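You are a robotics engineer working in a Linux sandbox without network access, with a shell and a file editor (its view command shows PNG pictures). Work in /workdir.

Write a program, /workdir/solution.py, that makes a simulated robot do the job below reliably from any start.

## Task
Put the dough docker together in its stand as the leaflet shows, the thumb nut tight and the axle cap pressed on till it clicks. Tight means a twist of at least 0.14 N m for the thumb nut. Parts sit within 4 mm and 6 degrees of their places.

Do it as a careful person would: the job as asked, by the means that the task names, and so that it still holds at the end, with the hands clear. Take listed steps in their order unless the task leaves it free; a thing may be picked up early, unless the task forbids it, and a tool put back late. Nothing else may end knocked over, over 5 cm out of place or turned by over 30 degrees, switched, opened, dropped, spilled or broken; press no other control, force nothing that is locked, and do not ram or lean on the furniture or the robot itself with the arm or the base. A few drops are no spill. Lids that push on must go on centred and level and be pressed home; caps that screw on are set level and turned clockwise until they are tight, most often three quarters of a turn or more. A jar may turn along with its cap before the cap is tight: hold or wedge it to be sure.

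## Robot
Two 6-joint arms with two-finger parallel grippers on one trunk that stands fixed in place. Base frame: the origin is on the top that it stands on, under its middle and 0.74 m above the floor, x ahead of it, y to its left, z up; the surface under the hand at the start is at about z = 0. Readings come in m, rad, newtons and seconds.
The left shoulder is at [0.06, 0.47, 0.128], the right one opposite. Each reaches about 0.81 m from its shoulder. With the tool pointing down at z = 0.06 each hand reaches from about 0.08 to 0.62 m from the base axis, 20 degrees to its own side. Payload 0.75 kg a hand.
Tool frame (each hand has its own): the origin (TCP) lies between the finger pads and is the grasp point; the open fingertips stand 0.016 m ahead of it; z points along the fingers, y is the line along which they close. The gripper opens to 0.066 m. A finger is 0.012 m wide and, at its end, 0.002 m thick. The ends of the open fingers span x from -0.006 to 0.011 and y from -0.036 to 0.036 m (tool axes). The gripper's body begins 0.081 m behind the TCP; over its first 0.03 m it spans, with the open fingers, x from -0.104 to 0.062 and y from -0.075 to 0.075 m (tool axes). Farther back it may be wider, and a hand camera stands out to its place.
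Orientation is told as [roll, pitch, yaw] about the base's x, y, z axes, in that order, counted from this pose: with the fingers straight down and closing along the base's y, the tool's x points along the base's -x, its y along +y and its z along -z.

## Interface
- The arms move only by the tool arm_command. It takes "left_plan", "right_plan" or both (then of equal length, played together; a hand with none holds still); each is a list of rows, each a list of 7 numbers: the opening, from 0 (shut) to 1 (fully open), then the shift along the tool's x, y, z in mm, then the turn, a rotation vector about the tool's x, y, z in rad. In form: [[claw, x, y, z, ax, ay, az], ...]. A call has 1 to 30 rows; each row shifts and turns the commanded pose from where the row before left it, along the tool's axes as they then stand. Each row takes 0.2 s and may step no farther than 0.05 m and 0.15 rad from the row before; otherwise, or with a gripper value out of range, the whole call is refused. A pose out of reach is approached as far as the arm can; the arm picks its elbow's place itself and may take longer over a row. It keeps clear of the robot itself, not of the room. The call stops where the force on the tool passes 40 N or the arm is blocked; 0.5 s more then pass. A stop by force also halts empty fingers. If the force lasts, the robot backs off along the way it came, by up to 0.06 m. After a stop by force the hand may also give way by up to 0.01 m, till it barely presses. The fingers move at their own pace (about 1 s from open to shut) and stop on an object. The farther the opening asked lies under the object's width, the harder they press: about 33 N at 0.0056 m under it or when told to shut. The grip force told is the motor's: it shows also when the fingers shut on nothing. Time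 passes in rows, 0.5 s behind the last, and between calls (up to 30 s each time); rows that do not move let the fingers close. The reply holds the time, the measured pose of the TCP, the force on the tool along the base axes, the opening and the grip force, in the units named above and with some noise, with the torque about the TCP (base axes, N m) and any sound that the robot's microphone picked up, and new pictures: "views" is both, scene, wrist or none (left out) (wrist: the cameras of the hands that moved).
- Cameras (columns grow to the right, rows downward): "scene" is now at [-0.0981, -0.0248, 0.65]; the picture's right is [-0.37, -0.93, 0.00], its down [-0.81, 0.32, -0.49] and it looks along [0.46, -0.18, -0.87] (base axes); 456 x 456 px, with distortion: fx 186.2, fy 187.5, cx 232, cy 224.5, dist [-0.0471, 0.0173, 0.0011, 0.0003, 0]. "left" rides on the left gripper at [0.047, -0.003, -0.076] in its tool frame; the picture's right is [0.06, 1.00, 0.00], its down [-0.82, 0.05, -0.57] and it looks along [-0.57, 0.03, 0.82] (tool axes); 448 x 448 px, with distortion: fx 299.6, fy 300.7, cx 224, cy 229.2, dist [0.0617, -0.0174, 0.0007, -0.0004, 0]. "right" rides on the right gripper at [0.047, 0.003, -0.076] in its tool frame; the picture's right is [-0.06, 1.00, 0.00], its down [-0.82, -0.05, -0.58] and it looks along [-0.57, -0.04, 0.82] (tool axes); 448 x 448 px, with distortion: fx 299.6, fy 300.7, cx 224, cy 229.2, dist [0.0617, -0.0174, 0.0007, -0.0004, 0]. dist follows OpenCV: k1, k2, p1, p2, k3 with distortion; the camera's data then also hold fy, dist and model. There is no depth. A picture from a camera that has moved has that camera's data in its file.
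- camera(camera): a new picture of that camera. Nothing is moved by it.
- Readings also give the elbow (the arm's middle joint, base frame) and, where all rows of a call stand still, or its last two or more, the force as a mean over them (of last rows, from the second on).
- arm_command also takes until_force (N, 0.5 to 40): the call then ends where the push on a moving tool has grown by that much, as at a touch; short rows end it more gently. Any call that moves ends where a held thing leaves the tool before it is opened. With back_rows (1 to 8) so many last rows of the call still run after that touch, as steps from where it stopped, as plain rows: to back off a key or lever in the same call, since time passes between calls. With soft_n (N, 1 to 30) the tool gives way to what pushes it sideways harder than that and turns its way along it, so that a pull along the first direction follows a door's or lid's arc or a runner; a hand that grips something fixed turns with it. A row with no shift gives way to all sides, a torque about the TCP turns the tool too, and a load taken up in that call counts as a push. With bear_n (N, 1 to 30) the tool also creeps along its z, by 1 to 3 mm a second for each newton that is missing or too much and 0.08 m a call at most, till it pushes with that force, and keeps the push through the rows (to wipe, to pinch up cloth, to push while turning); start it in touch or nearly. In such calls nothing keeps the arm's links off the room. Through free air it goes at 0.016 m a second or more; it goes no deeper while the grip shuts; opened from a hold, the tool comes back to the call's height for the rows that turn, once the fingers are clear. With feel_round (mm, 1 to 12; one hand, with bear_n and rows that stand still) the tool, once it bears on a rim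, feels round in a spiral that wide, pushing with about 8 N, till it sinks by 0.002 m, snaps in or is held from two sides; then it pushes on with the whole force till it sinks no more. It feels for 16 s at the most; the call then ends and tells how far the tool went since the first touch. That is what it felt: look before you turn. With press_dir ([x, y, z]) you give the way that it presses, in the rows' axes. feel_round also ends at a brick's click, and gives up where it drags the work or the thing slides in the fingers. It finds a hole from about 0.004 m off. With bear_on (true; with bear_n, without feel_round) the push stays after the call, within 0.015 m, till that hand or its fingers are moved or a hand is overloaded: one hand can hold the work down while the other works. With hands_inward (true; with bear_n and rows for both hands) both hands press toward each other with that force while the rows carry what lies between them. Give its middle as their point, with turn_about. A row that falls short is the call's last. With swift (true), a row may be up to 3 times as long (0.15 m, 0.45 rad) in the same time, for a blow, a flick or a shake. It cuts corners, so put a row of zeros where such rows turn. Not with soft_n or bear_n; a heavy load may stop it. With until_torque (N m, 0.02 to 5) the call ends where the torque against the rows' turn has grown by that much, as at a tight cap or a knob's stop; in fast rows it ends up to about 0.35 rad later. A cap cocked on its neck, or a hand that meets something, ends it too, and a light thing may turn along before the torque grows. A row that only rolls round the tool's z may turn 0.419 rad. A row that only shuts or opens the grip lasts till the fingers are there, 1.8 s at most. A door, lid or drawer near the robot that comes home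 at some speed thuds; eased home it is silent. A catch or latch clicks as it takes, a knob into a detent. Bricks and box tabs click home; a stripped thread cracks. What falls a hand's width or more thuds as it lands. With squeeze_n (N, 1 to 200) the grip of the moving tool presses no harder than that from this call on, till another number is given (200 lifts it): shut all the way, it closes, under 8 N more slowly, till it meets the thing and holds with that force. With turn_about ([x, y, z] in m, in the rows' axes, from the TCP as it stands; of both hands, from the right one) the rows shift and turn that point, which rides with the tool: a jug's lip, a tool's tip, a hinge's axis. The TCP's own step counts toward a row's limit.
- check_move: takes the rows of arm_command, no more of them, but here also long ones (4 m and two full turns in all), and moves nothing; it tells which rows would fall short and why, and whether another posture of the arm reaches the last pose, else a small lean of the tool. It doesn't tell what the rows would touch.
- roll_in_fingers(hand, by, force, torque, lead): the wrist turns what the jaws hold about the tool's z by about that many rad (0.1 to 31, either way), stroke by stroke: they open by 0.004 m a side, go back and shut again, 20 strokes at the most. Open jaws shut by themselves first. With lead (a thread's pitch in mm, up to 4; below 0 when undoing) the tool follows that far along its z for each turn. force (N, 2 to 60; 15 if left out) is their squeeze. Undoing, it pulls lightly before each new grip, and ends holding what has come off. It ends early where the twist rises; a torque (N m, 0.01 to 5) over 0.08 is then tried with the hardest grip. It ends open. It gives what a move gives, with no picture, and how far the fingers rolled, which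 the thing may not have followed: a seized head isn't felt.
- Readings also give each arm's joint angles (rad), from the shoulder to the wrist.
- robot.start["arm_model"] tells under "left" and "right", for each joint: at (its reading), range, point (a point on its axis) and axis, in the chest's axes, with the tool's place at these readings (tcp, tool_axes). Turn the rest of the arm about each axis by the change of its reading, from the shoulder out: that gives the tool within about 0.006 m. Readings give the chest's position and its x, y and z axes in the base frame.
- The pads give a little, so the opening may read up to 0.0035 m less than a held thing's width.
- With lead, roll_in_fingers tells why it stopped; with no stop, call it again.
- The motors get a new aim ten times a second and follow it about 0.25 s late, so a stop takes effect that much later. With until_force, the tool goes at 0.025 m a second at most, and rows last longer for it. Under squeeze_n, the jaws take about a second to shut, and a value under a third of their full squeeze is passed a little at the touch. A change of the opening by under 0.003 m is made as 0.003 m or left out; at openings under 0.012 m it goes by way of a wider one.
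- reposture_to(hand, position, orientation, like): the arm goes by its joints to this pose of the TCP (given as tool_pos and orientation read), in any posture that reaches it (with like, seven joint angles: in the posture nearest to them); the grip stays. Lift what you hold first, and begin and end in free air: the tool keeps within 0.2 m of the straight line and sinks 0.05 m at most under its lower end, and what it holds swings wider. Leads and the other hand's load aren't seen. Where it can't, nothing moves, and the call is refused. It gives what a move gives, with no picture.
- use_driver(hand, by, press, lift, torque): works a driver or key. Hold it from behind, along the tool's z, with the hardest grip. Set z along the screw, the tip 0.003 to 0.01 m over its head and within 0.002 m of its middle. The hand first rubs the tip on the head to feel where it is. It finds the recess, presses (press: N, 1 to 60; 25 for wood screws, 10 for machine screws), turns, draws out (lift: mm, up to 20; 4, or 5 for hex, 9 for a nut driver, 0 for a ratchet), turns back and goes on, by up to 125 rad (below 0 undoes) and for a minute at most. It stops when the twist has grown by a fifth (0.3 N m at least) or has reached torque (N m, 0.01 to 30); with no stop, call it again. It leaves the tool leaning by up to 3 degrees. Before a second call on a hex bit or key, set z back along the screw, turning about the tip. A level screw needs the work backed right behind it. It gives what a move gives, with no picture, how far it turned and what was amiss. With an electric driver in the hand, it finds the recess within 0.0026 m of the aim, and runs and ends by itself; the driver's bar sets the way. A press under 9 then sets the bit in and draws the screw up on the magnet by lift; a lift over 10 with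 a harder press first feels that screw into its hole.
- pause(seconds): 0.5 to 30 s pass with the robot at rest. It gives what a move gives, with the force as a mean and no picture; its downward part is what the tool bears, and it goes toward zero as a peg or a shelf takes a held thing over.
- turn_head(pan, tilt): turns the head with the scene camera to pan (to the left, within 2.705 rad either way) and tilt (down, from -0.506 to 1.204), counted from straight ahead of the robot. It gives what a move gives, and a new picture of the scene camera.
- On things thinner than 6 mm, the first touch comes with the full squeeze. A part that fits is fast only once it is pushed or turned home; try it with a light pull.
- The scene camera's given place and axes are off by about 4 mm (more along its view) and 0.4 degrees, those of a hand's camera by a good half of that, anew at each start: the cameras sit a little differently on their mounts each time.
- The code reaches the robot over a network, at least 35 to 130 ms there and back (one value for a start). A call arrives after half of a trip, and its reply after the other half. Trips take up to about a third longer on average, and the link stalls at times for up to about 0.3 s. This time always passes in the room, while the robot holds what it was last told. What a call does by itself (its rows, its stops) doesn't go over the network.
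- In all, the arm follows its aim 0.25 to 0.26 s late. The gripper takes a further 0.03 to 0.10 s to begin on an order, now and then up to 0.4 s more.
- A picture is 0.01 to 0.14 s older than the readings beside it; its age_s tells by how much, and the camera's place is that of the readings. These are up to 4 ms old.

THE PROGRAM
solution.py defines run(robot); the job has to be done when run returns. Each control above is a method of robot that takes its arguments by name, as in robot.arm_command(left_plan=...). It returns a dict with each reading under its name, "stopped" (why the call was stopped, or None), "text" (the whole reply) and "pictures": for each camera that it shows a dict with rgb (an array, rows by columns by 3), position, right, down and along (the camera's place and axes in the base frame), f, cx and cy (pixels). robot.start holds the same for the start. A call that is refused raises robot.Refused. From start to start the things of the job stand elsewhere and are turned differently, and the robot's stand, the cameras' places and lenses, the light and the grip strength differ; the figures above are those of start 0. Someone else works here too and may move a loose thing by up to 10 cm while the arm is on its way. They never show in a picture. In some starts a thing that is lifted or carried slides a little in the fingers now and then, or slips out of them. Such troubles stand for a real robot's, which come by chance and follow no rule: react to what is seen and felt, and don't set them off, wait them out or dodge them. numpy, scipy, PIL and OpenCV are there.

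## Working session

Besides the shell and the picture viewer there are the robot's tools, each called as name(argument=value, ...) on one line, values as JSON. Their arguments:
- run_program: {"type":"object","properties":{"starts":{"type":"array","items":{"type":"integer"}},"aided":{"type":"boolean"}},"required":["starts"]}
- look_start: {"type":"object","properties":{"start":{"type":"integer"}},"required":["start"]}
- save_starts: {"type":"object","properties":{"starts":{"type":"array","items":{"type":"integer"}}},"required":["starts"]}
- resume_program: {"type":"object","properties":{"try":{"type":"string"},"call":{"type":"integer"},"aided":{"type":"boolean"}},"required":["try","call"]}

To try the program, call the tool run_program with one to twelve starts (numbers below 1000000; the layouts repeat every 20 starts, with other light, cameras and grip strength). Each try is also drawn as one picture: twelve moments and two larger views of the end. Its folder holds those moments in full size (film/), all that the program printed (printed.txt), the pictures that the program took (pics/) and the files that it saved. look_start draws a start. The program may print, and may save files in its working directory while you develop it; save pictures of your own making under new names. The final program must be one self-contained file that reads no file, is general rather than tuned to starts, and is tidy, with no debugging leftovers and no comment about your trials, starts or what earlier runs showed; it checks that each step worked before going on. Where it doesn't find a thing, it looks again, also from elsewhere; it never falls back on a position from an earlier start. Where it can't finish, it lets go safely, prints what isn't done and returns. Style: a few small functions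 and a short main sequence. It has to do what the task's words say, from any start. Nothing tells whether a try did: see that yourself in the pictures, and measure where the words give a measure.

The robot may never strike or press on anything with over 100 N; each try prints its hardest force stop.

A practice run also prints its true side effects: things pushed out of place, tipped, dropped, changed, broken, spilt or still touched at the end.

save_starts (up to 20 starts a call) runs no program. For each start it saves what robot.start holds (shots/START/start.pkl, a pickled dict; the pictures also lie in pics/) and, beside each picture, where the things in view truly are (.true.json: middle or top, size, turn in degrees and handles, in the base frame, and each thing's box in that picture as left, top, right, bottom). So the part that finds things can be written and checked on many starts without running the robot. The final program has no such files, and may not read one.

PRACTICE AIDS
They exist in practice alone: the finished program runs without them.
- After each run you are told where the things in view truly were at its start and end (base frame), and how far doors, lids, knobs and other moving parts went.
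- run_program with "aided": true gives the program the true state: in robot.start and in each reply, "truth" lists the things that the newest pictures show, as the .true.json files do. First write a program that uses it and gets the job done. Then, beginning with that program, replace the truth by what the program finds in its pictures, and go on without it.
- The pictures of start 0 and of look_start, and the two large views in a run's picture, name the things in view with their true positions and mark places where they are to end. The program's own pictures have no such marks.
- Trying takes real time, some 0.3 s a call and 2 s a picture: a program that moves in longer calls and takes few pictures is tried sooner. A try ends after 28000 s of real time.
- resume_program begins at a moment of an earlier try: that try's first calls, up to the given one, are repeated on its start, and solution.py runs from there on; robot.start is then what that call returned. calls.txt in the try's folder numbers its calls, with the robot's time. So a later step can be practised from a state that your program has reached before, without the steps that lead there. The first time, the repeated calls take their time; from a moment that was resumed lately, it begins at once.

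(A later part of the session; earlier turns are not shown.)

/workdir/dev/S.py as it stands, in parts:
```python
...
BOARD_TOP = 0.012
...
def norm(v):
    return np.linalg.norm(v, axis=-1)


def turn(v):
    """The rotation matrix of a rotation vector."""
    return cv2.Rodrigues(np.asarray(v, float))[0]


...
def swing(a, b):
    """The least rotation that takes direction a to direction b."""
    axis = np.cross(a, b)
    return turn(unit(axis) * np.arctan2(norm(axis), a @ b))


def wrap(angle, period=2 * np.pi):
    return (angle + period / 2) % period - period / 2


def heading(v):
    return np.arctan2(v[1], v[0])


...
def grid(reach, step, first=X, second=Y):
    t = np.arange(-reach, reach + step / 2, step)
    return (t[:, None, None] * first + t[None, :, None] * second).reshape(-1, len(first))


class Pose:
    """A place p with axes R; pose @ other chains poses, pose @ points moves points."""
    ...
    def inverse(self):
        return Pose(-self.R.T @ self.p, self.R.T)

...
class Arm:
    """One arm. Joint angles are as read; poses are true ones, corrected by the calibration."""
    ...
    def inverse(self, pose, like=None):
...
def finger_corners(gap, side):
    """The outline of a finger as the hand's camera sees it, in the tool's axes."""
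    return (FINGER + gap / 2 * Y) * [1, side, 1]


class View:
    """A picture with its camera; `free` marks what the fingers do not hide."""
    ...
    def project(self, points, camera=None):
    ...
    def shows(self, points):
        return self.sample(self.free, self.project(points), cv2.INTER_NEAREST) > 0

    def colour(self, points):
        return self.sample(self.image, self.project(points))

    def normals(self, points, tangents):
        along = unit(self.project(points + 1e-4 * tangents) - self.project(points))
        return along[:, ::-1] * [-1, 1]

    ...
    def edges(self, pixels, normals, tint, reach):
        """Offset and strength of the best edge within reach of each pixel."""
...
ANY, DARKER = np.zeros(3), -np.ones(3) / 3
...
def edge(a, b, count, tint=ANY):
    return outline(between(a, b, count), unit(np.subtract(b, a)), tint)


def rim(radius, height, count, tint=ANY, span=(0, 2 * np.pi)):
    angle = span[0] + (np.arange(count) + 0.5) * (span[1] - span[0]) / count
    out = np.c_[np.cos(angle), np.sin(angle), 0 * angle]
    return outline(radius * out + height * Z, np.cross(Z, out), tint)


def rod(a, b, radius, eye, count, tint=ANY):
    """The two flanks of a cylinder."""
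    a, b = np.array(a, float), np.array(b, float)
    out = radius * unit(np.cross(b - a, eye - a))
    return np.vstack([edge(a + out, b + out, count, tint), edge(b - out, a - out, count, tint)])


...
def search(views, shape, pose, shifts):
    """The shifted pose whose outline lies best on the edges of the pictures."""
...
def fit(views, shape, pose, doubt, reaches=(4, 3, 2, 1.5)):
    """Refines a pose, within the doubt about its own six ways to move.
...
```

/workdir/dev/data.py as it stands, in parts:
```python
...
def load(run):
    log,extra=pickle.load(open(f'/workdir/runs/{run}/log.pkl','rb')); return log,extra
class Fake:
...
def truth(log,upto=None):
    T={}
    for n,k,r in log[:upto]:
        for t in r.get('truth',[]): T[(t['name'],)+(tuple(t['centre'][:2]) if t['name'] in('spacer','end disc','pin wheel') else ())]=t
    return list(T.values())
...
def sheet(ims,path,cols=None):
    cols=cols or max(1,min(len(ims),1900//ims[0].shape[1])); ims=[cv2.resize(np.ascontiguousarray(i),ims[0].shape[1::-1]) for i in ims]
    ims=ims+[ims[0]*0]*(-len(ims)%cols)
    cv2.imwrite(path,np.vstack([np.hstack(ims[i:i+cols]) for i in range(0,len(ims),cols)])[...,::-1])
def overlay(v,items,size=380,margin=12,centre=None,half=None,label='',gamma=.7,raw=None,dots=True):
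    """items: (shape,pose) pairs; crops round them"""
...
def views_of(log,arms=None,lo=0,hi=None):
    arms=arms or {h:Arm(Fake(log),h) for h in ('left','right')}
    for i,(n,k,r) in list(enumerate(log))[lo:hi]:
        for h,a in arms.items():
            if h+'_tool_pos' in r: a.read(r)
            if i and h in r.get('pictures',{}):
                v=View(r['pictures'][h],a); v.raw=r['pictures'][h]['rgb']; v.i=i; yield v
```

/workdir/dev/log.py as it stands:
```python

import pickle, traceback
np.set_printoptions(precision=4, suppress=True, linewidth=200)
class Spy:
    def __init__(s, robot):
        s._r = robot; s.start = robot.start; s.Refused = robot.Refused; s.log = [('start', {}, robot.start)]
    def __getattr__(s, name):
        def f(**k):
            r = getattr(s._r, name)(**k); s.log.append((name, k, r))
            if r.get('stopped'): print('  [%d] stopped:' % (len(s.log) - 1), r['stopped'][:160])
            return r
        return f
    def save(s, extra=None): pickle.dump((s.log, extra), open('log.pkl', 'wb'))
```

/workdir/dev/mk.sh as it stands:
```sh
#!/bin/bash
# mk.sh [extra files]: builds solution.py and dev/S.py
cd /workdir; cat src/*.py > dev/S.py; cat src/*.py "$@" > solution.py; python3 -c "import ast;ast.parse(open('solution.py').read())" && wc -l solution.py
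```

View /workdir/tmp/m.png

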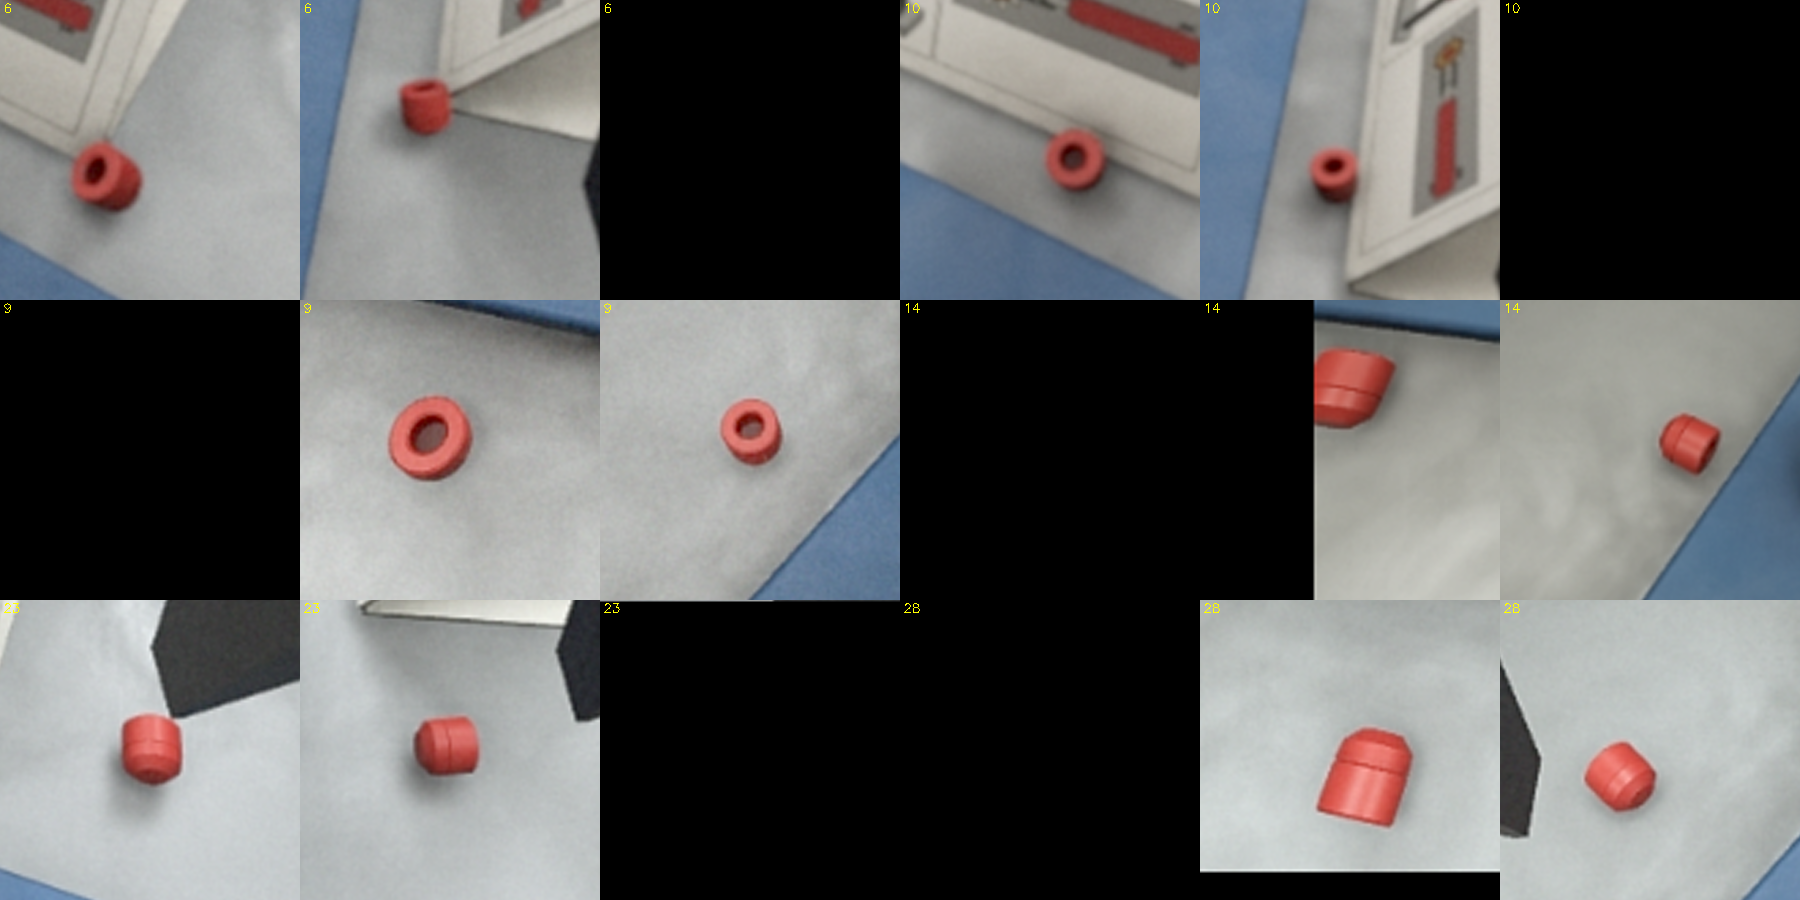

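```bash
cd /workdir
cat > src/d_parts.py <<'E'

# ---------------------------------------------------------------- the parts and how to find them

HOLE = 0.0046
RADIUS = {'disc': 0.0179, 'spacer': 0.0107, 'wheel': 0.019, 'nut': 0.0148, 'cap': 0.009}
HEIGHT = {'disc': 0.010, 'spacer': 0.010, 'wheel': 0.012, 'nut': 0.014, 'cap': 0.017}
PIN_REACH, PEG_SEAT = 0.0285, 0.020


def ramp(value, low, high):
    return np.clip((value - low) / (high - low), 0, 1)


def likeness(kind, colours):
    """How much these colours look like a kind of thing, from 0 to 1."""
    r, g, b = np.moveaxis(colours, -1, 0)
    total = r + g + b + 15
    red, yellow, blue = (r - g) / total, (g - b) / total, (b - r) / total
    if kind == 'board':
        return ramp(blue, 0.08, 0.16)
    if kind == 'disc':
        return ramp(red, 0.07, 0.14) * ramp(yellow, 0.05, 0.11)
    if kind == 'nut':
        return ramp(red, 0.2, 0.14) * ramp(yellow, 0.06, 0.12)
    if kind == 'cap':
        return ramp(red, 0.15, 0.28) * ramp(yellow, 0.12, 0.07)
    return ramp(blue, 0.18, 0.1) * (ramp(total, 350, 250) if kind == 'spacer' else ramp(total, 250, 480))


def from_above(view, height, middle, reach, step=0.002):
    """The points of a level square, their colours in a picture and which of them it shows."""
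    points = grid(reach, step) + [*middle[:2], height]
    points = points.reshape(-1, round(len(points) ** 0.5), 3)
    return points, view.colour(points), view.shows(points)


def spots(view, kind, height, middle, reach):
    """Places where a patch of this kind's colour and size stands out, the clearest first."""
    points, colours, shown = from_above(view, height, middle, reach + 0.04)
    like, distance = likeness(kind, colours) * shown, norm(grid(0.04, 0.002)).reshape(41, 41)
    outer = (PIN_REACH if kind == 'wheel' else RADIUS[kind]) + 0.003

    def mean(low, high):
        kernel = np.float32((distance >= low) & (distance <= high))
        part = cv2.filter2D(np.float32(shown), -1, kernel / kernel.sum())
        return cv2.filter2D(like, -1, kernel / kernel.sum()) / np.maximum(part, 0.6)

    score = mean(0 if kind == 'cap' else HOLE + 0.001, RADIUS[kind]) - mean(outer, outer + 0.007)
    peaks = (score > 0.35) & (score == cv2.dilate(score, np.ones((13, 13)))) & shown
    peaks &= np.abs(points - middle)[..., :2].max(-1) < reach
    return points[peaks][np.argsort(-score[peaks])]


def ring(kind):
    """The shape of a ring, with the origin in the middle of its top."""
    tint = ANY if kind == 'spacer' else -X
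    return lambda eye: np.vstack([rim(RADIUS[kind], 0, 40, tint), rim(HOLE, 0, 20, [0.8, 0.4, 0])])


def rings_in(view, kind, height, middle, reach, most=8):
    """The tops of the level rings of a kind that a picture shows."""
    found = []
    for spot in spots(view, kind, height, middle, reach)[:most]:
        pose = search([view], ring(kind), Pose(spot), grid(0.009, 0.0008))
        pose, share, count = fit([view], ring(kind), pose, [0.005] * 3 + [0] * 3, (3, 2, 1.5))
        if share > 0.6 and count > 30 and all(norm(pose.p - other) > 0.015 for other in found):
            found.append(pose.p)
    return found

E
cat > src/e_calib.py <<'E'

# ---------------------------------------------------------------- calibration

ERROR_SIZE = np.r_[0.015, 0.01, 0.01, 0.05, 0.05, 0.05, 0.006, 0.004, 0.002, [0.001] * 3, [0.004] * 3]


def find_camera(arm, pictures):
    """Finds how the camera sits on the gripper, from the outline of the open fingers."""
    def fingers(eye):
        rows = []
        for side in (1, -1):
            corners = finger_corners(arm.gap, side)[::-side]
            rows += [edge(0.9 * a + 0.1 * b, 0.1 * a + 0.9 * b, 6 if norm(a - b) < 0.02 else 16, -DARKER)
                     for a, b in zip(corners, corners[1:])]
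        return np.vstack(rows)

    views = [View(picture) for picture in pictures]
    for view in views:
        view.camera = arm.mount
    shifts = np.vstack([grid(0.008, 0.0007) + z * Z for z in np.arange(-0.006, 0.007, 0.002)])
    pose, share, _ = fit(views, fingers, search(views, fingers, Pose(), shifts), [0.003] * 3 + [0.004] * 3, (5, 3, 2, 1.5))
    if share > 0.5:
        arm.mount = pose.inverse() @ arm.mount
    return share


class Survey:
    """The rings on their pegs serve as marks from which the errors of both arms are worked out."""

    def __init__(self, arms):
        self.arms, self.kinds, self.marks, self.sights = arms, [], np.zeros((0, 3)), []

    def match(self, kind, place, within):
        gaps = np.where(np.array(self.kinds, str) == kind, norm((self.marks - place)[:, :2]), 1)
        return int(np.argmin(gaps)) if np.any(gaps < within) else None

    def add(self, view, board):
        seen = []
        for kind in ('wheel', 'disc', 'spacer'):
            top, eye = PEG_SEAT + HEIGHT[kind], view.camera.p
            for place in rings_in(view, kind, top, board.p, 0.34):
                place = eye + (place - eye) * (top - eye[2]) / (place[2] - eye[2])
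                if norm(place - eye) < 0.42 and on_board(board, place, 0.02):
                    seen.append((kind, place))
        shifts = [0 * Z] + [mark - place for _, place in seen for mark in self.marks if norm(mark - place) < 0.045]
        shift = max(shifts, key=lambda s: sum(self.match(k, p + s, 0.015) is not None for k, p in seen) - 20 * norm(s))
        marks = []
        for kind, place in seen:
            if self.match(kind, place + shift, 0.025) is None:
                self.kinds.append(kind)
                self.marks = np.vstack([self.marks, place + shift])
            marks.append(self.match(kind, place + shift, 0.025))
        if seen:
            self.sights.append((view, marks, view.project(np.array([place for _, place in seen]))))
            self.adjust()

    def adjust(self, rounds=5):
        tops, cameras = PEG_SEAT + np.array([HEIGHT[kind] for kind in self.kinds]), {}

        def camera(view, error):
            key = id(view), error.tobytes()
            if key not in cameras:
                cameras[key] = view.arm.pose(view.q, error * ERROR_SIZE) @ view.arm.mount
            return cameras[key]

        def misfit(x):
            errors, marks = dict(zip(self.arms, x[:30].reshape(2, 15))), x[30:].reshape(-1, 3) / 100
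            off = [view.project(marks[which], camera(view, errors[view.arm])) - pixels for view, which, pixels in self.sights]
            off = np.r_[np.concatenate(off).ravel() / 0.3, (marks[:, 2] - tops) / 0.0003]
            return np.r_[x[:30], off / (1 + (off / 3) ** 2) ** 0.25]

        start = np.concatenate([arm.error / ERROR_SIZE for arm in self.arms] + [self.marks.ravel() * 100])
        result = least_squares(misfit, start, max_nfev=rounds)
        self.marks, self.spread = result.x[30:].reshape(-1, 3) / 100, 0.3 * np.median(np.abs(result.fun[30:]))
        for arm, error in zip(self.arms, result.x[:30].reshape(2, 15)):
            arm.error = error * ERROR_SIZE


BOARD_SIZE = np.array([0.32, 0.62])


def on_board(board, place, margin=0.0):
    return np.all(np.abs(board.inverse() @ place)[..., :2] < BOARD_SIZE / 2 + margin, -1)


def board_in(view):
    """The blue board in a picture of the scene camera, its x pointing away from the robot."""
    points, colours, _ = from_above(view, BOARD_TOP, 0.3 * X, 0.6, 0.003)
    count, labels, stats, _ = cv2.connectedComponentsWithStats(np.uint8(likeness('board', colours) * (colours[..., 2] > 60) > 0.8))
    if count < 2:
        return None
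    patch = points[labels == 1 + np.argmax(stats[1:, cv2.CC_STAT_AREA])]
    middle, size, angle = cv2.minAreaRect(np.float32(patch[:, :2]))
    if np.abs(np.sort(size) - BOARD_SIZE).max() > 0.04:
        return None
    return Pose([*middle, BOARD_TOP], turn(wrap(np.radians(angle + 90 * (size[0] > size[1])), np.pi) * Z))

E
dev/mk.sh; cat > tmp/cal.py <<'E'
import sys,time; sys.path.insert(0,'/workdir/dev')
from data import *
KIND={'end disc':'disc','spacer':'spacer','pin wheel':'wheel'}
OUT={}
for run in sys.argv[1:]:
    log,_=load(run); arms={h:Arm(Fake(log),h) for h in ('left','right')}
    board=board_in(View([r for n,k,r in log if n=='turn_head'][0]['pictures']['scene']))
    t0=time.time()
    sh=[find_camera(a,[r['pictures'][h] for n,k,r in log[1:] if h in r.get('pictures',{})][:3]) for h,a in arms.items()]
    t1=time.time()
    S_=Survey(list(arms.values())); n=[]
    for v in views_of(log,arms):
        k=len(S_.sights); S_.add(v,board); n.append(len(S_.sights[-1][1]) if len(S_.sights)>k else 0)
    S_.adjust(30)
    T=np.array([np.r_[t['centre'][:2],t['foot_top_z'][1]] for t in truth(log) if t['name'] in KIND])
    d=np.array([m-T[np.argmin(norm(T-m))] for m in S_.marks])*1000
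    m=S_.marks-S_.marks.mean(0); dd=d-d.mean(0); ang=(m[:,0]*dd[:,1]-m[:,1]*dd[:,0]).sum()/(m[:,:2]**2).sum(); sc=(m*dd)[:,:2].sum()/(m[:,:2]**2).sum()
    print(run,'fing',np.round(sh,2),'t %.1f %.1f'%(t1-t0,time.time()-t1),''.join(map(str,n)),len(S_.marks),'spread %.2f'%S_.spread,'shift',d.mean(0).round(1),'ang %.1f scale %.1f'%(ang,sc),'res',np.abs(dd-ang*np.cross(Z,m)).max(0).round(2))
    for a in arms.values(): print('    ',(a.error*1000).round(1),(a.mount.p*1000).round(1))
    OUT[run]={h:(a.error,a.mount) for h,a in arms.items()},S_.marks,S_.kinds,board
pickle.dump(OUT,open('tmp/cal2.pkl','wb'))
E
python3 tmp/cal.py 007_start0 009_start{6,9,10,13,14,12,23,28} | sed 's/  */ /g'
```

```text
536 solution.py
007_start0 fing [0.98 0.96] t 0.5 9.6 65444112105866832812 14 spread 0.15 shift [11.9 -7.1 0.1] ang -17.8 scale -9.7 res [ 62.85 125.65 2.07]
 [ 2.9 1.5 2.2 9.9 -21.5 -7.6 -0.8 1.2 1.3 0.4 -0. -1. 3.1 -0.9 -0. ] [ 45.2 -4.9 -72.1]
 [ -7.9 0.3 -8.7 46.3 -28.9 9.7 0.9 -1.2 -1. 0.2 -0.2 -0.8 -5.7 -2.1 0.1] [ 47.1 3.9 -76.8]
009_start6 fing [0.96 0.95] t 0.5 10.2 44354332215577751821002 13 spread 0.19 shift [ 2.8 -2.9 0.2] ang -3.8 scale 5.9 res [0.71 1.83 0.55]
 [ 3.3 -8.1 -1.7 -25. 0.6 37.6 4.2 0.9 -1.5 0.4 0.1 -1.7 3.1 0.3 0.2] [ 48.9 -2.5 -77.8]
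 [ 21.3 12.8 -5.5 -79.7 -27.2 57. -4.2 -0.9 3. 1. 0.1 -0.7 -0.9 -4.3 0.4] [ 48.8 3.7 -78.7]
009_start9 fing [0.96 0.92] t 0.4 9.8 42043121215678861822001 13 spread 0.11 shift [ 2.5 -1.4 0.2] ang -1.8 scale -0.8 res [0.41 0.39 0.57]
 [ 14.2 -5.1 6.4 -50. -10.3 -26.4 3. 1.1 0.5 0.2 -0.2 -0.9 -0.7 0.5 -0.2] [ 46.3 -4.5 -75.2]
 [ 3.7 1. -3.4 -13. -18.5 18. -3. -1.1 0.5 0.5 0.1 -0.7 -0.7 -2. 0.1] [ 48.2 3.3 -71.6]
009_start10 fing [0.97 0.95] t 0.4 9.7 31354230217876752822004 13 spread 0.11 shift [ 5.7 -1.9 0.1] ang -7.8 scale 0.9 res [0.2 0.38 0.48]
 [ 16.7 2.1 -10.3 -78.7 -39.9 -61.9 -0.6 3. -0.7 0.3 -0.1 -0.6 0.5 -1. -0.4] [ 45.4 -2.5 -76.7]
 [-20.2 4.8 6.6 42.1 -24.6 -13.3 0.6 -3. 2.7 0.6 0.1 -1.8 -1.7 -2.8 -0.1] [ 46.1 3.5 -72.5]
009_start13 fing [0.96 0.94] t 0.4 10.3 44454332128788861822002 13 spread 0.17 shift [ 2.4 -1.1 0.2] ang -6.9 scale 0.1 res [0.57 0.17 0.64]
 [ -5.4 2.5 5.6 -6.6 -54.3 39.1 -2. 0.1 0.9 0.4 -0. -0.5 -1.6 -1.3 0.3] [ 51.2 -1.2 -77.7]
 [-6.5 -5.8 -7. -2.1 25.2 37.2 2. -0.1 -1.2 0.3 0. -1.1 -2.5 -1. 0.2] [ 46.4 3.4 -74. ]
009_start14 fing [0.96 0.94] t 0.4 9.9 53344321015588752813002 14 spread 0.17 shift [ 0.9 -1.6 -0.1] ang 6.5 scale -5.2 res [ 6.29 23.91 1.92]
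 [ 16.8 -10.4 3.5 -35.4 43.6 1.6 6.3 1.7 -1. 0.6 0. -1.1 1.2 -3.2 0. ] [ 50.9 -1.6 -78.2]
 [ 19.9 10.5 -5.5 -36.7 -44.8 -32.2 -6.3 -1.7 2.8 -0. 0.4 0.3 -2.2 -0.6 -0.2] [ 47.9 1.2 -79.2]
009_start12 fing [0.98 0.95] t 0.4 8.7 42343222007768831803003 14 spread 0.12 shift [-3.1 -0.1 -0. ] ang 3.4 scale -3.9 res [ 6.76 24.39 1.98]
 [-21.2 6.5 3. 76.3 12.1 -4.7 -2.1 -1. 1.2 -0. 0.1 0.1 3.5 -1.9 -0. ] [ 46. -2.8 -75.1]
 [ 8.9 2.6 -4.3 -15.9 26.2 36.7 2.1 1. -0.1 0. -0.1 -0.8 -3.3 0.1 0.2] [ 47.3 1.3 -73.3]
009_start23 fing [0.96 0.93] t 0.4 9.7 43454422125868642802004 15 spread 0.13 shift [ 10.8 -23.7 -0.2] ang -23.1 scale -19.4 res [ 62.4 156.8 1.82]
 [ 12.5 -7.5 0.5 -58.9 -37. -55.2 1.1 1.7 0.3 0.3 0. -1.3 0.4 -1.4 -0.4] [ 44.7 -3.1 -73.9]
 [ -6.3 3.6 -3.6 -2. -10.9 5.3 -1.1 -1.7 1.2 0.2 0.5 -0.7 0.3 1.1 0. ] [ 47.9 3.4 -76.3]
009_start28 fing [0.94 0.95] t 0.4 9.7 55244222217778861802003 13 spread 0.17 shift [-1.2 -0.3 0.2] ang -4.6 scale -0.4 res [0.24 0.3 0.57]
 [ 1.1 -2. 0.8 -17.3 -15.7 13.8 -1.3 1.1 -0.3 0.5 0.1 -1.2 1.8 -2.4 0.1] [ 45.6 -3.7 -71.3]
 [-8.8 -2.7 -5.9 11.3 35.5 47.9 1.3 -1.2 -0.4 0.5 -0.4 -0.8 -2.9 -3.5 0.3] [ 46.6 2. -73.7]
```

```bash
cd /workdir && sed -i 's/return ramp(blue, 0.18, 0.1) \* (ramp(total, 350/return ramp(np.abs(blue), 0.18, 0.1) * (ramp(total, 350/' src/d_parts.py && dev/mk.sh && cat >> dev/data.py <<'E'
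def calibrated(run):
    log,_=load(run); cal,marks,kinds,board=pickle.load(open('/workdir/tmp/cal2.pkl','rb'))[run]
    arms={h:Arm(Fake(log),h) for h in ('left','right')}
    for h,a in arms.items(): a.error,a.mount=cal[h]
    return log,list(views_of(log,arms)),marks,kinds,board
E
python3 - <<'E'
import sys; sys.path.insert(0,'/workdir/dev')
from data import *
ims=[]
for run in ('007_start0','009_start9','009_start23','009_start14'):
    log,V,marks,kinds,board=calibrated(run)
    print(run,[(k,m.round(3).tolist()) for k,m in zip(kinds,marks)][11:])
    for v in V[1:4:2]:
        for k,m in list(zip(kinds,marks))[:3]:
            p,s,c=fit([v],ring(k),Pose(m),[.005]*3+[0]*3,(3,2,1.5))
            ims.append(overlay(v,[(ring(k),p)],310,margin=25,label='%.2f %d'%(s,c)))
sheet(ims,'tmp/m.png',6)
E
```

```text
536 solution.py
007_start0 [('wheel', [0.318, -0.297, 0.031]), ('wheel', [0.318, -0.369, 0.031]), ('spacer', [0.193, -0.366, 0.03])]
009_start9 [('wheel', [0.262, -0.323, 0.031]), ('spacer', [0.137, -0.319, 0.03])]
009_start23 [('spacer', [0.248, -0.308, 0.03]), ('spacer', [0.248, -0.371, 0.03]), ('wheel', [0.313, -0.375, 0.03]), ('spacer', [0.188, -0.371, 0.03])]
009_start14 [('spacer', [0.188, -0.369, 0.03]), ('wheel', [0.312, -0.372, 0.03]), ('spacer', [0.278, 0.047, 0.03])]
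```

View /workdir/tmp/m.png

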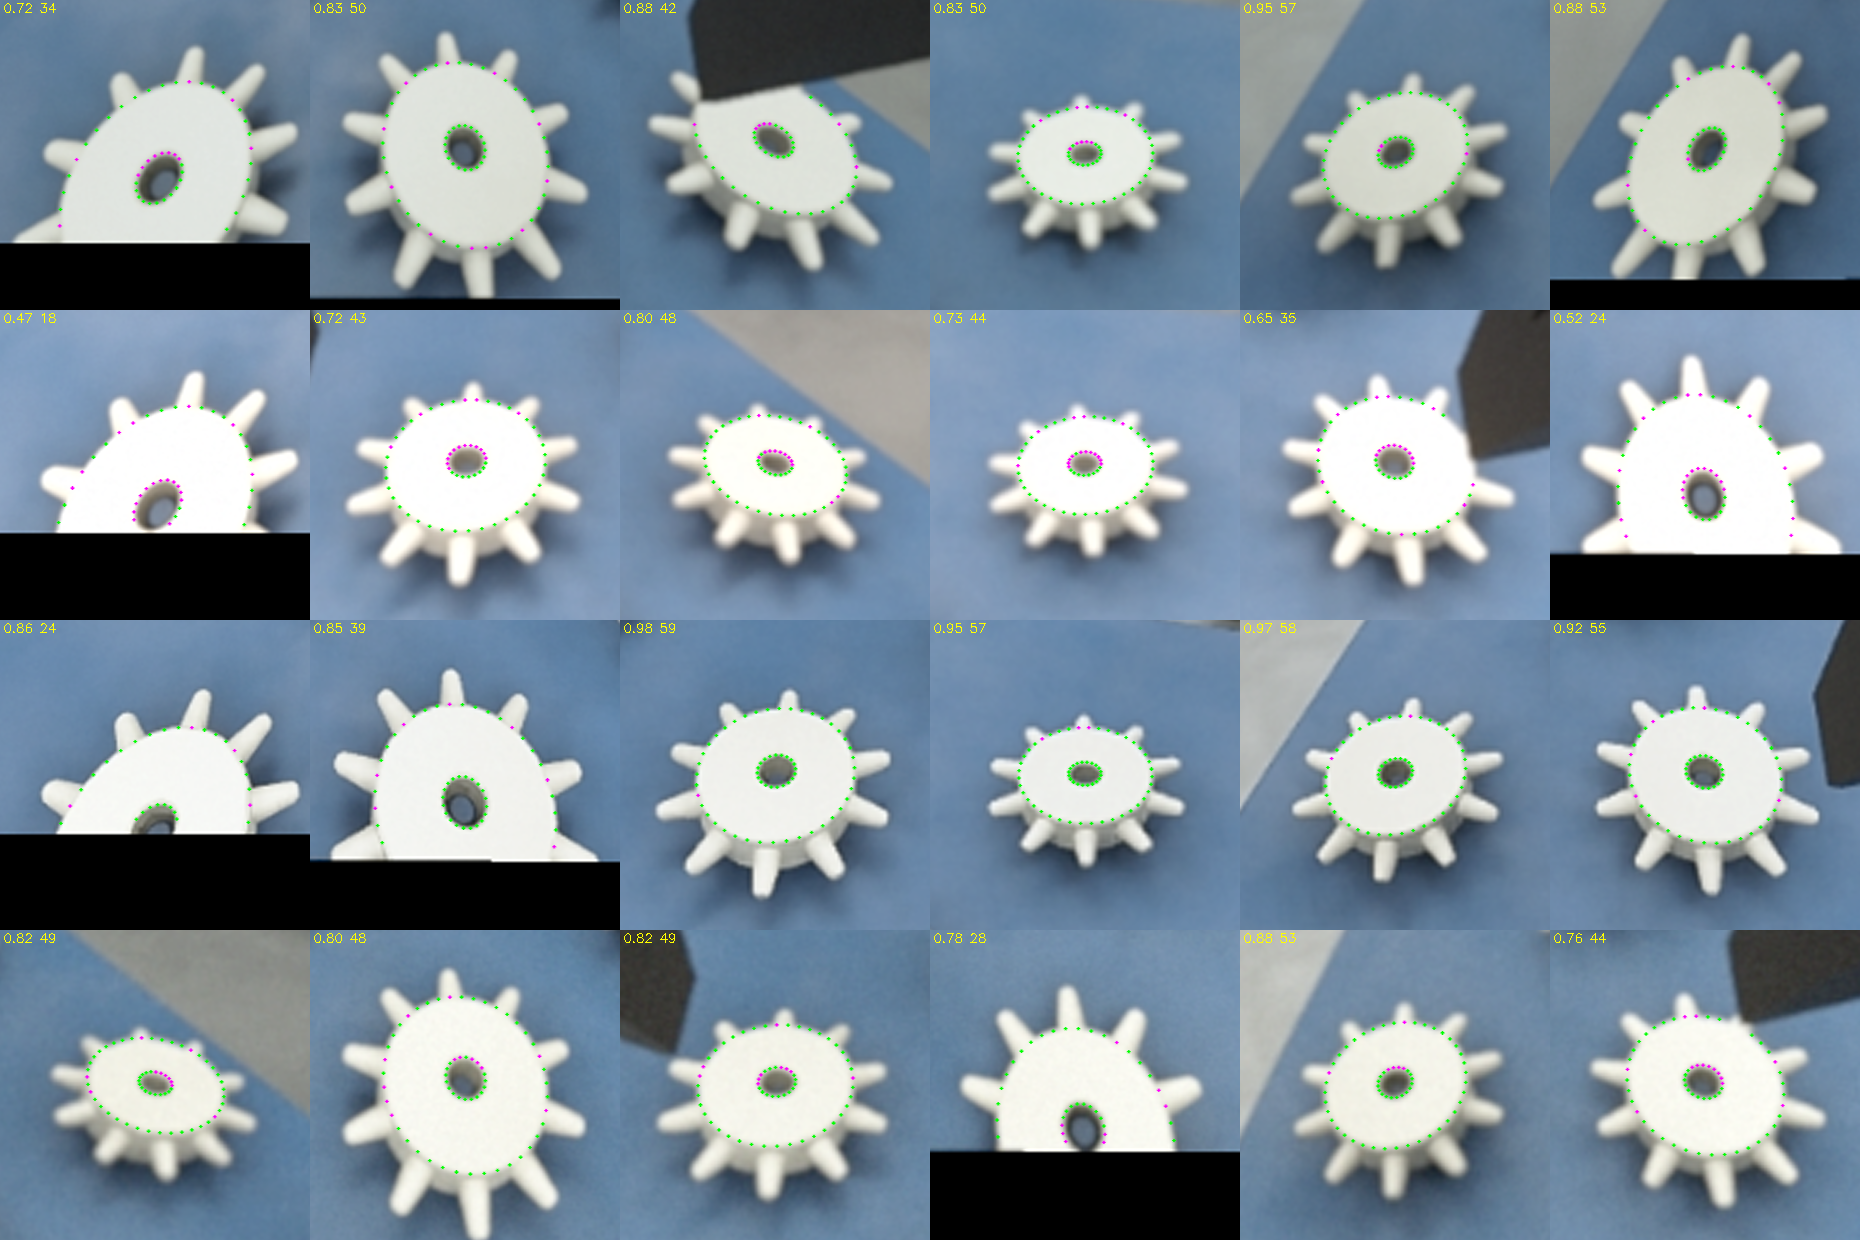

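```bash
cd /workdir && python3 tmp/cal.py 007_start0 009_start{6,9,10,13,14,12,23,28} | grep fing | cut -c1-170 && python3 - <<'E'
import sys; sys.path.insert(0,'/workdir/dev')
from data import *
ims=[]
for run in ('009_start9','009_start13'):
    log,V,marks,kinds,board=calibrated(run)
    for P,half in (([.172,-.026,.028],.045),([.172,-.175,.085],.045),([.25,.02,.024],.04)):
        P=np.array(P); C=[v for v in V if v.shows(P+grid(.02,.02)).all()]
        C.sort(key=lambda v:norm(v.camera.p-P))
        for v in C[:3]: ims.append(overlay(v,[],310,centre=v.project(P),half=half*300/norm(v.camera.p-P),label=v.i,gamma=.5))
sheet(ims,'tmp/m.png',6)
E
```

```text
007_start0 fing [0.98 0.96] t 0.4 7.9 65444112105656632612 12 spread 0.14 shift [12.7 -8.7 -0.2] ang -19.1 scale -4.2 res [ 62.54 123.61   1.83]
009_start6 fing [0.96 0.95] t 0.4 9.2 44354322115556541622001 11 spread 0.17 shift [ 3.  -2.9 -0. ] ang -4.4 scale 5.0 res [0.58 1.37 0.31]
009_start9 fing [0.96 0.92] t 0.4 8.1 42043111105556641622001 11 spread 0.10 shift [ 2.7 -1.4 -0. ] ang -2.0 scale -1.3 res [0.52 0.5  0.16]
009_start10 fing [0.97 0.95] t 0.4 8.5 31354220105665542622002 11 spread 0.13 shift [ 6.  -1.9 -0. ] ang -8.4 scale 0.9 res [0.24 0.62 0.34]
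009_start13 fing [0.96 0.94] t 0.4 9.6 44454322116566641622001 11 spread 0.18 shift [ 2.6 -1.  -0. ] ang -6.9 scale -0.8 res [0.67 0.37 0.47]
009_start14 fing [0.96 0.94] t 0.4 9.4 53344311015566542613001 12 spread 0.17 shift [ 0.7 -1.9 -0.2] ang 6.1 scale -5.9 res [ 6.32 23.89  1.81]
009_start12 fing [0.98 0.95] t 0.4 8.8 42343212005556641612002 11 spread 0.11 shift [-3.6  1.9 -0. ] ang 5.5 scale -1.3 res [0.53 0.56 0.51]
009_start23 fing [0.96 0.93] t 0.4 9.0 33454412115656532602002 12 spread 0.13 shift [  6.8 -17.3  -0.2] ang 0.6 scale -7.1 res [ 23.43 161.99   1.83]
009_start28 fing [0.94 0.95] t 0.4 8.5 55244212105556641602002 11 spread 0.16 shift [-0.9 -0.1 -0. ] ang -5.1 scale -2.5 res [0.31 0.94 0.39]
```

View /workdir/tmp/m.png

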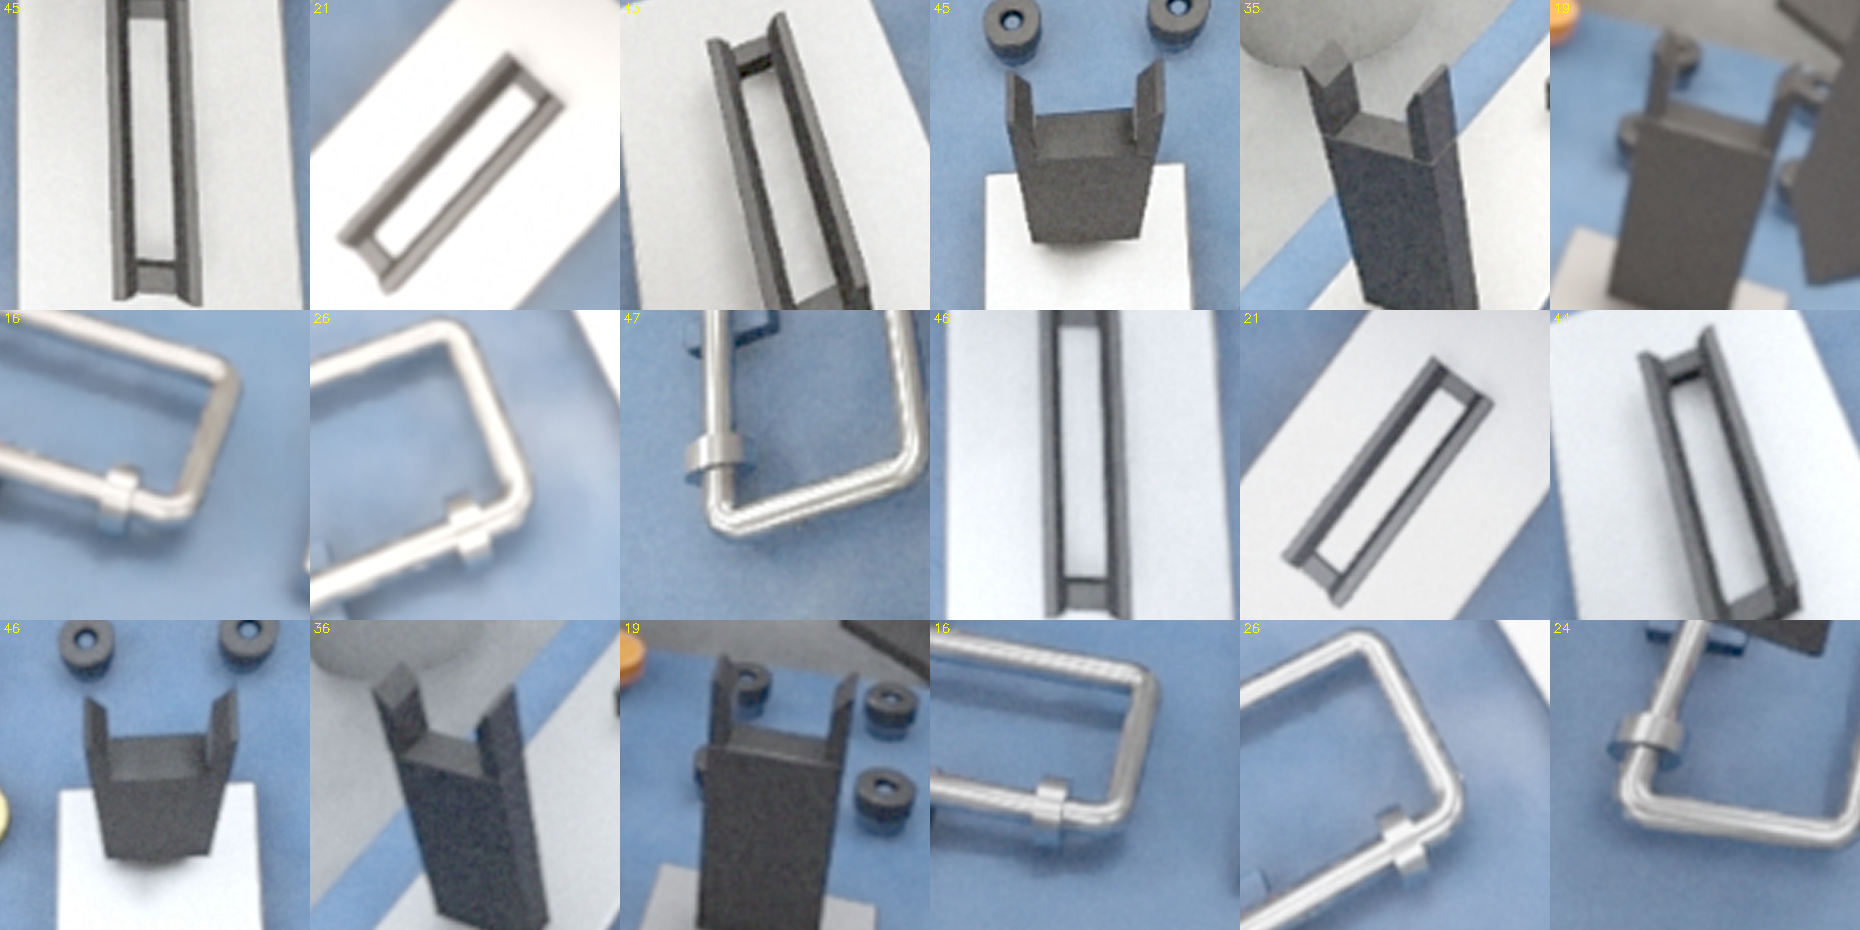

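```bash
cd /workdir && cat >> dev/data.py <<'E'
KIND={'end disc':'disc','spacer':'spacer','pin wheel':'wheel'}
def true_views(run):
    """views with cameras calibrated against the true ring places"""
    log,V,marks,kinds,board=calibrated(run)
    T=[(KIND[t['name']],np.r_[t['centre'][:2],t['foot_top_z'][1]]) for t in truth(log) if t['name'] in KIND]
    obs=[]
    for v in V:
        for k,m in zip(kinds[:11],marks[:11]):
            if norm(m-v.camera.p)<.4 and v.shows(m[None])[0]:
                p,s,c=fit([v],ring(k),Pose(m),[.005]*3+[0]*3,(3,2,1.5))
                P=min((t[1] for t in T),key=lambda t:norm(t-m))
                if s>.6 and c>30 and norm(P-m)<.015: obs.append((v,P,v.project(p.p)))
    for a in {v.arm for v in V}:
        O=[o for o in obs if o[0].arm is a]; W=[v for v in V if v.arm is a]
        def res(x):
            cam={v:a.pose(v.q,x*ERROR_SIZE)@a.mount for v in W}
            return np.r_[x,np.concatenate([v.project(P,cam[v])-uv for v,P,uv in O])/.3]
        a.error=least_squares(res,a.error/ERROR_SIZE,loss='soft_l1',f_scale=3).x*ERROR_SIZE
    return log,list(views_of(log,{v.arm.name:v.arm for v in V}))
def fit_dims(items,make,d,free,reaches=(4,3,2,1.5,1.5)):
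    """items: (view,pose); make(d)->shape ; d dict"""
    d=dict(d)
    for reach in reaches:
        J=[];E=[];W=[]
        for v,pose in items:
            eye=pose.inverse()@v.camera.p; rows=make(d)(eye)
            if not len(rows): continue
            ok=v.shows(pose@rows[:,:3])&(norm(rows[:,:3]-eye)<.33)
            if not ok.any(): continue
            P=pose@rows[ok,:3]; uv=v.project(P); n=v.normals(P,rows[ok,3:6]@pose.R.T); off,pw=v.edges(uv,n,rows[ok,6:],reach)
            cols=[]
            for k in free:
                r2=make({**d,k:d[k]+1e-6})(eye)
                cols.append(((v.project(pose@r2[ok,:3])-uv)*n).sum(1)*1e3 if len(r2)==len(rows) else off*0)
            J.append(np.array(cols).T);E.append(off);W.append(np.clip((pw-1.5)/6,0,1))
        J,E,W=np.vstack(J),np.concatenate(E),np.concatenate(W); st=np.zeros(len(free))
        for sc in reach/np.array([1,2,3,3]):
            w=W/(1+((E-J@st)/sc)**2)**2; st=np.linalg.solve(J.T@(J*w[:,None])+np.eye(len(free))*.5,J.T@(w*E))
        for k,s in zip(free,st): d[k]+=s/1000
    print({k:round(d[k]*1000,2) for k in free},'good',((np.abs(E-J@st)<.8)&(W>.15)).mean().round(2))
    return d
E
cat > tmp/dims.py <<'E'
import sys; sys.path.insert(0,'/workdir/dev')
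from data import *
import os
if not os.path.exists('tmp/tv.pkl'):
    pickle.dump({r:true_views(r) for r in ('009_start9','009_start13','009_start10','009_start12','009_start28')},open('tmp/tv.pkl','wb'))
TV=pickle.load(open('tmp/tv.pkl','rb'))
FR=[];ST=[]
for r,(log,V) in TV.items():
    c=np.array([t for t in truth(log) if t['name']=='docker stand'][0]['centre']); c[2]=0
    for v in V: ST.append((v,Pose(c))); FR.append((v,Pose(c+[0.067,0.114,0.024],turn(Y*np.pi/2))))
def frame(d):
    def shape(eye):
        o=np.array([d['x'],d['y'],d['z']]); e=eye-o; W,H,r=d['W'],d['H'],d['r']
        rows=np.vstack([rod([0,0,.025],[0,0,.135],r,e,14),rod([0,0,.145],[0,0,.163],d['rt'],e,5),rod([0,-.008,0],[0,-W+.008,0],r,e,6),rod([0,-W,.008],[0,-W,H-.008],r,e,10),
            rod([0,-W-.006,H],[0,-W-.016,H],r,e,3),rod([0,-.08,H],[0,-.175,H],d['R'],e,12),rod([0,0,d['c0']+.001],[0,0,d['c1']-.001],d['rc'],e,3)])
        def end(c,a,rad,n=8):
            M=swing(Z,a); loc=M.T@(e-c); h=heading(loc)+np.pi*(loc[2]>0); q=rim(rad,0,n,span=(h-1,h+1)); return np.c_[q[:,:3]@M.T+c,q[:,3:6]@M.T,q[:,6:]]
        rows=np.vstack([rows,end(d['L']*Z,Z,.003,5),end(d['c1']*Z,Z,d['rc']),end(d['c0']*Z,-Z,d['rc']),end(np.array([0,-d['e1'],H]),-Y,.009),end(np.array([0,-d['e0'],H]),Y,.008)])
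        rows[:,:3]+=o; return rows
    return shape
d=dict(x=0,y=0,z=0,W=.048,H=.079,r=.004,rt=.0039,R=.012,c0=.013,c1=.02,rc=.007,L=.168,e0=.068,e1=.187)
d=fit_dims(FR,frame,d,list(d))
def stand(d):
    def shape(eye):
        a,b,t=d['a'],d['b'],d['t']; R=[]
        C=np.array([[a,-b,t],[a,b,t],[-a,b,t],[-a,-b,t]])
        for i in range(4): R.append(edge(C[i]*[1,1,1]*.95+.05*C[(i+1)%4],C[(i+1)%4]*.95+.05*C[i],14))
        for s in(1,-1):
            if eye[0]*s<d['so']+.0: R.append(edge([s*d['so'],d['s0']+.005,d['sh']],[s*d['so'],d['s1']-.005,d['sh']],10))
            else: R.append(edge([s*d['so2'],d['s0']+.005,t],[s*d['so2'],d['s1']-.005,t],10))
            if eye[0]*s<d['si'] and abs(eye[0])<eye[2]*.7: R.append(edge([s*d['si'],d['i0']+.012,t],[s*d['si'],d['i1']-.012,t],10))
        if abs(eye[0])<.04:
            if eye[1]>d['i0']: R.append(edge([-.002,d['i0'],t],[.002,d['i0'],t],4))
            else: R.append(edge([-.002,d['i0'],d['eh']],[.002,d['i0'],d['eh']],4))
            if eye[1]<d['i1']: R.append(edge([-.002,d['i1'],t],[.002,d['i1'],t],4))
            else: R.append(edge([-.002,d['i1'],d['eh']],[.002,d['i1'],d['eh']],4))
        if eye[1]>d['s1']: R.append(edge([-.004,d['s1'],t],[.004,d['s1'],t],4))
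        else: R.append(edge([-.003,d['s1'],d['eh']],[.003,d['s1'],d['eh']],4))
        if eye[1]<d['s0']: R.append(edge([-.004,d['s0'],t],[.004,d['s0'],t],4))
        else: R.append(edge([-.003,d['s0'],d['eh']],[.003,d['s0'],d['eh']],4))
        K=np.array([[d['pw'],d['p0'],0],[d['pw'],d['p1'],0],[-d['pw'],d['p1'],0],[-d['pw'],d['p0'],0]])
        ang=wrap(np.array([heading(k-eye) for k in K])-heading(K.mean(0)-eye))
        for k in (K[np.argmin(ang)],K[np.argmax(ang)]): R.append(edge(k+.03*Z,k+.11*Z,12))
        far=d['p0'] if eye[1]>d['p1'] else d['p1']; near=d['p0']+d['p1']-far
        R.append(edge([-.008,far,d['ph']],[.008,far,d['ph']],5)); R.append(edge([-.012,near,t],[.012,near,t],5))
        for s in (1,-1):
            if abs(eye[0])<.05: R.append(edge([s*d['pi'],near if eye[0]*s>d['pi'] else far,.098],[s*d['pi'],near if eye[0]*s>d['pi'] else far,.106],4))
        return np.vstack(R)
    return shape
e=dict(a=.036,b=.118,t=.022,so=.0105,so2=.0105,sh=.034,si=.005,s0=.019,s1=.088,i0=.024,i1=.083,eh=.028,pw=.0185,p0=-.101,p1=-.089,ph=.093,pi=.013)
e=fit_dims(ST,stand,e,list(e),(6,4,3,2,1.5,1.5))
ims=[]
for j in (7,8,9,17,18): ims.append(overlay(FR[j][0],[(frame(d),FR[j][1])],470,gamma=.6))
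for j in (7,16,17): ims.append(overlay(ST[j][0],[(stand(e),ST[j][1])],470,gamma=.6))
sheet(ims,'tmp/m.png',4)
E
python3 tmp/dims.py
```

```text
{'x': np.float64(-1.92), 'y': np.float64(1.23), 'z': np.float64(0.61), 'W': np.float64(47.82), 'H': np.float64(77.07), 'r': np.float64(1.9), 'rt': np.float64(3.38), 'R': np.float64(11.71), 'c0': np.float64(10.99), 'c1': np.float64(17.18), 'rc': np.float64(7.46), 'L': np.float64(164.87), 'e0': np.float64(68.74), 'e1': np.float64(186.32)} good 0.72
{'a': np.float64(35.18), 'b': np.float64(117.41), 't': np.float64(23.83), 'so': np.float64(10.57), 'so2': np.float64(10.2), 'sh': np.float64(37.7), 'si': np.float64(5.15), 's0': np.float64(16.11), 's1': np.float64(85.43), 'i0': np.float64(21.6), 'i1': np.float64(80.33), 'eh': np.float64(31.4), 'pw': np.float64(18.63), 'p0': np.float64(-102.48), 'p1': np.float64(-89.46), 'ph': np.float64(94.8), 'pi': np.float64(13.08)} good 0.82
```

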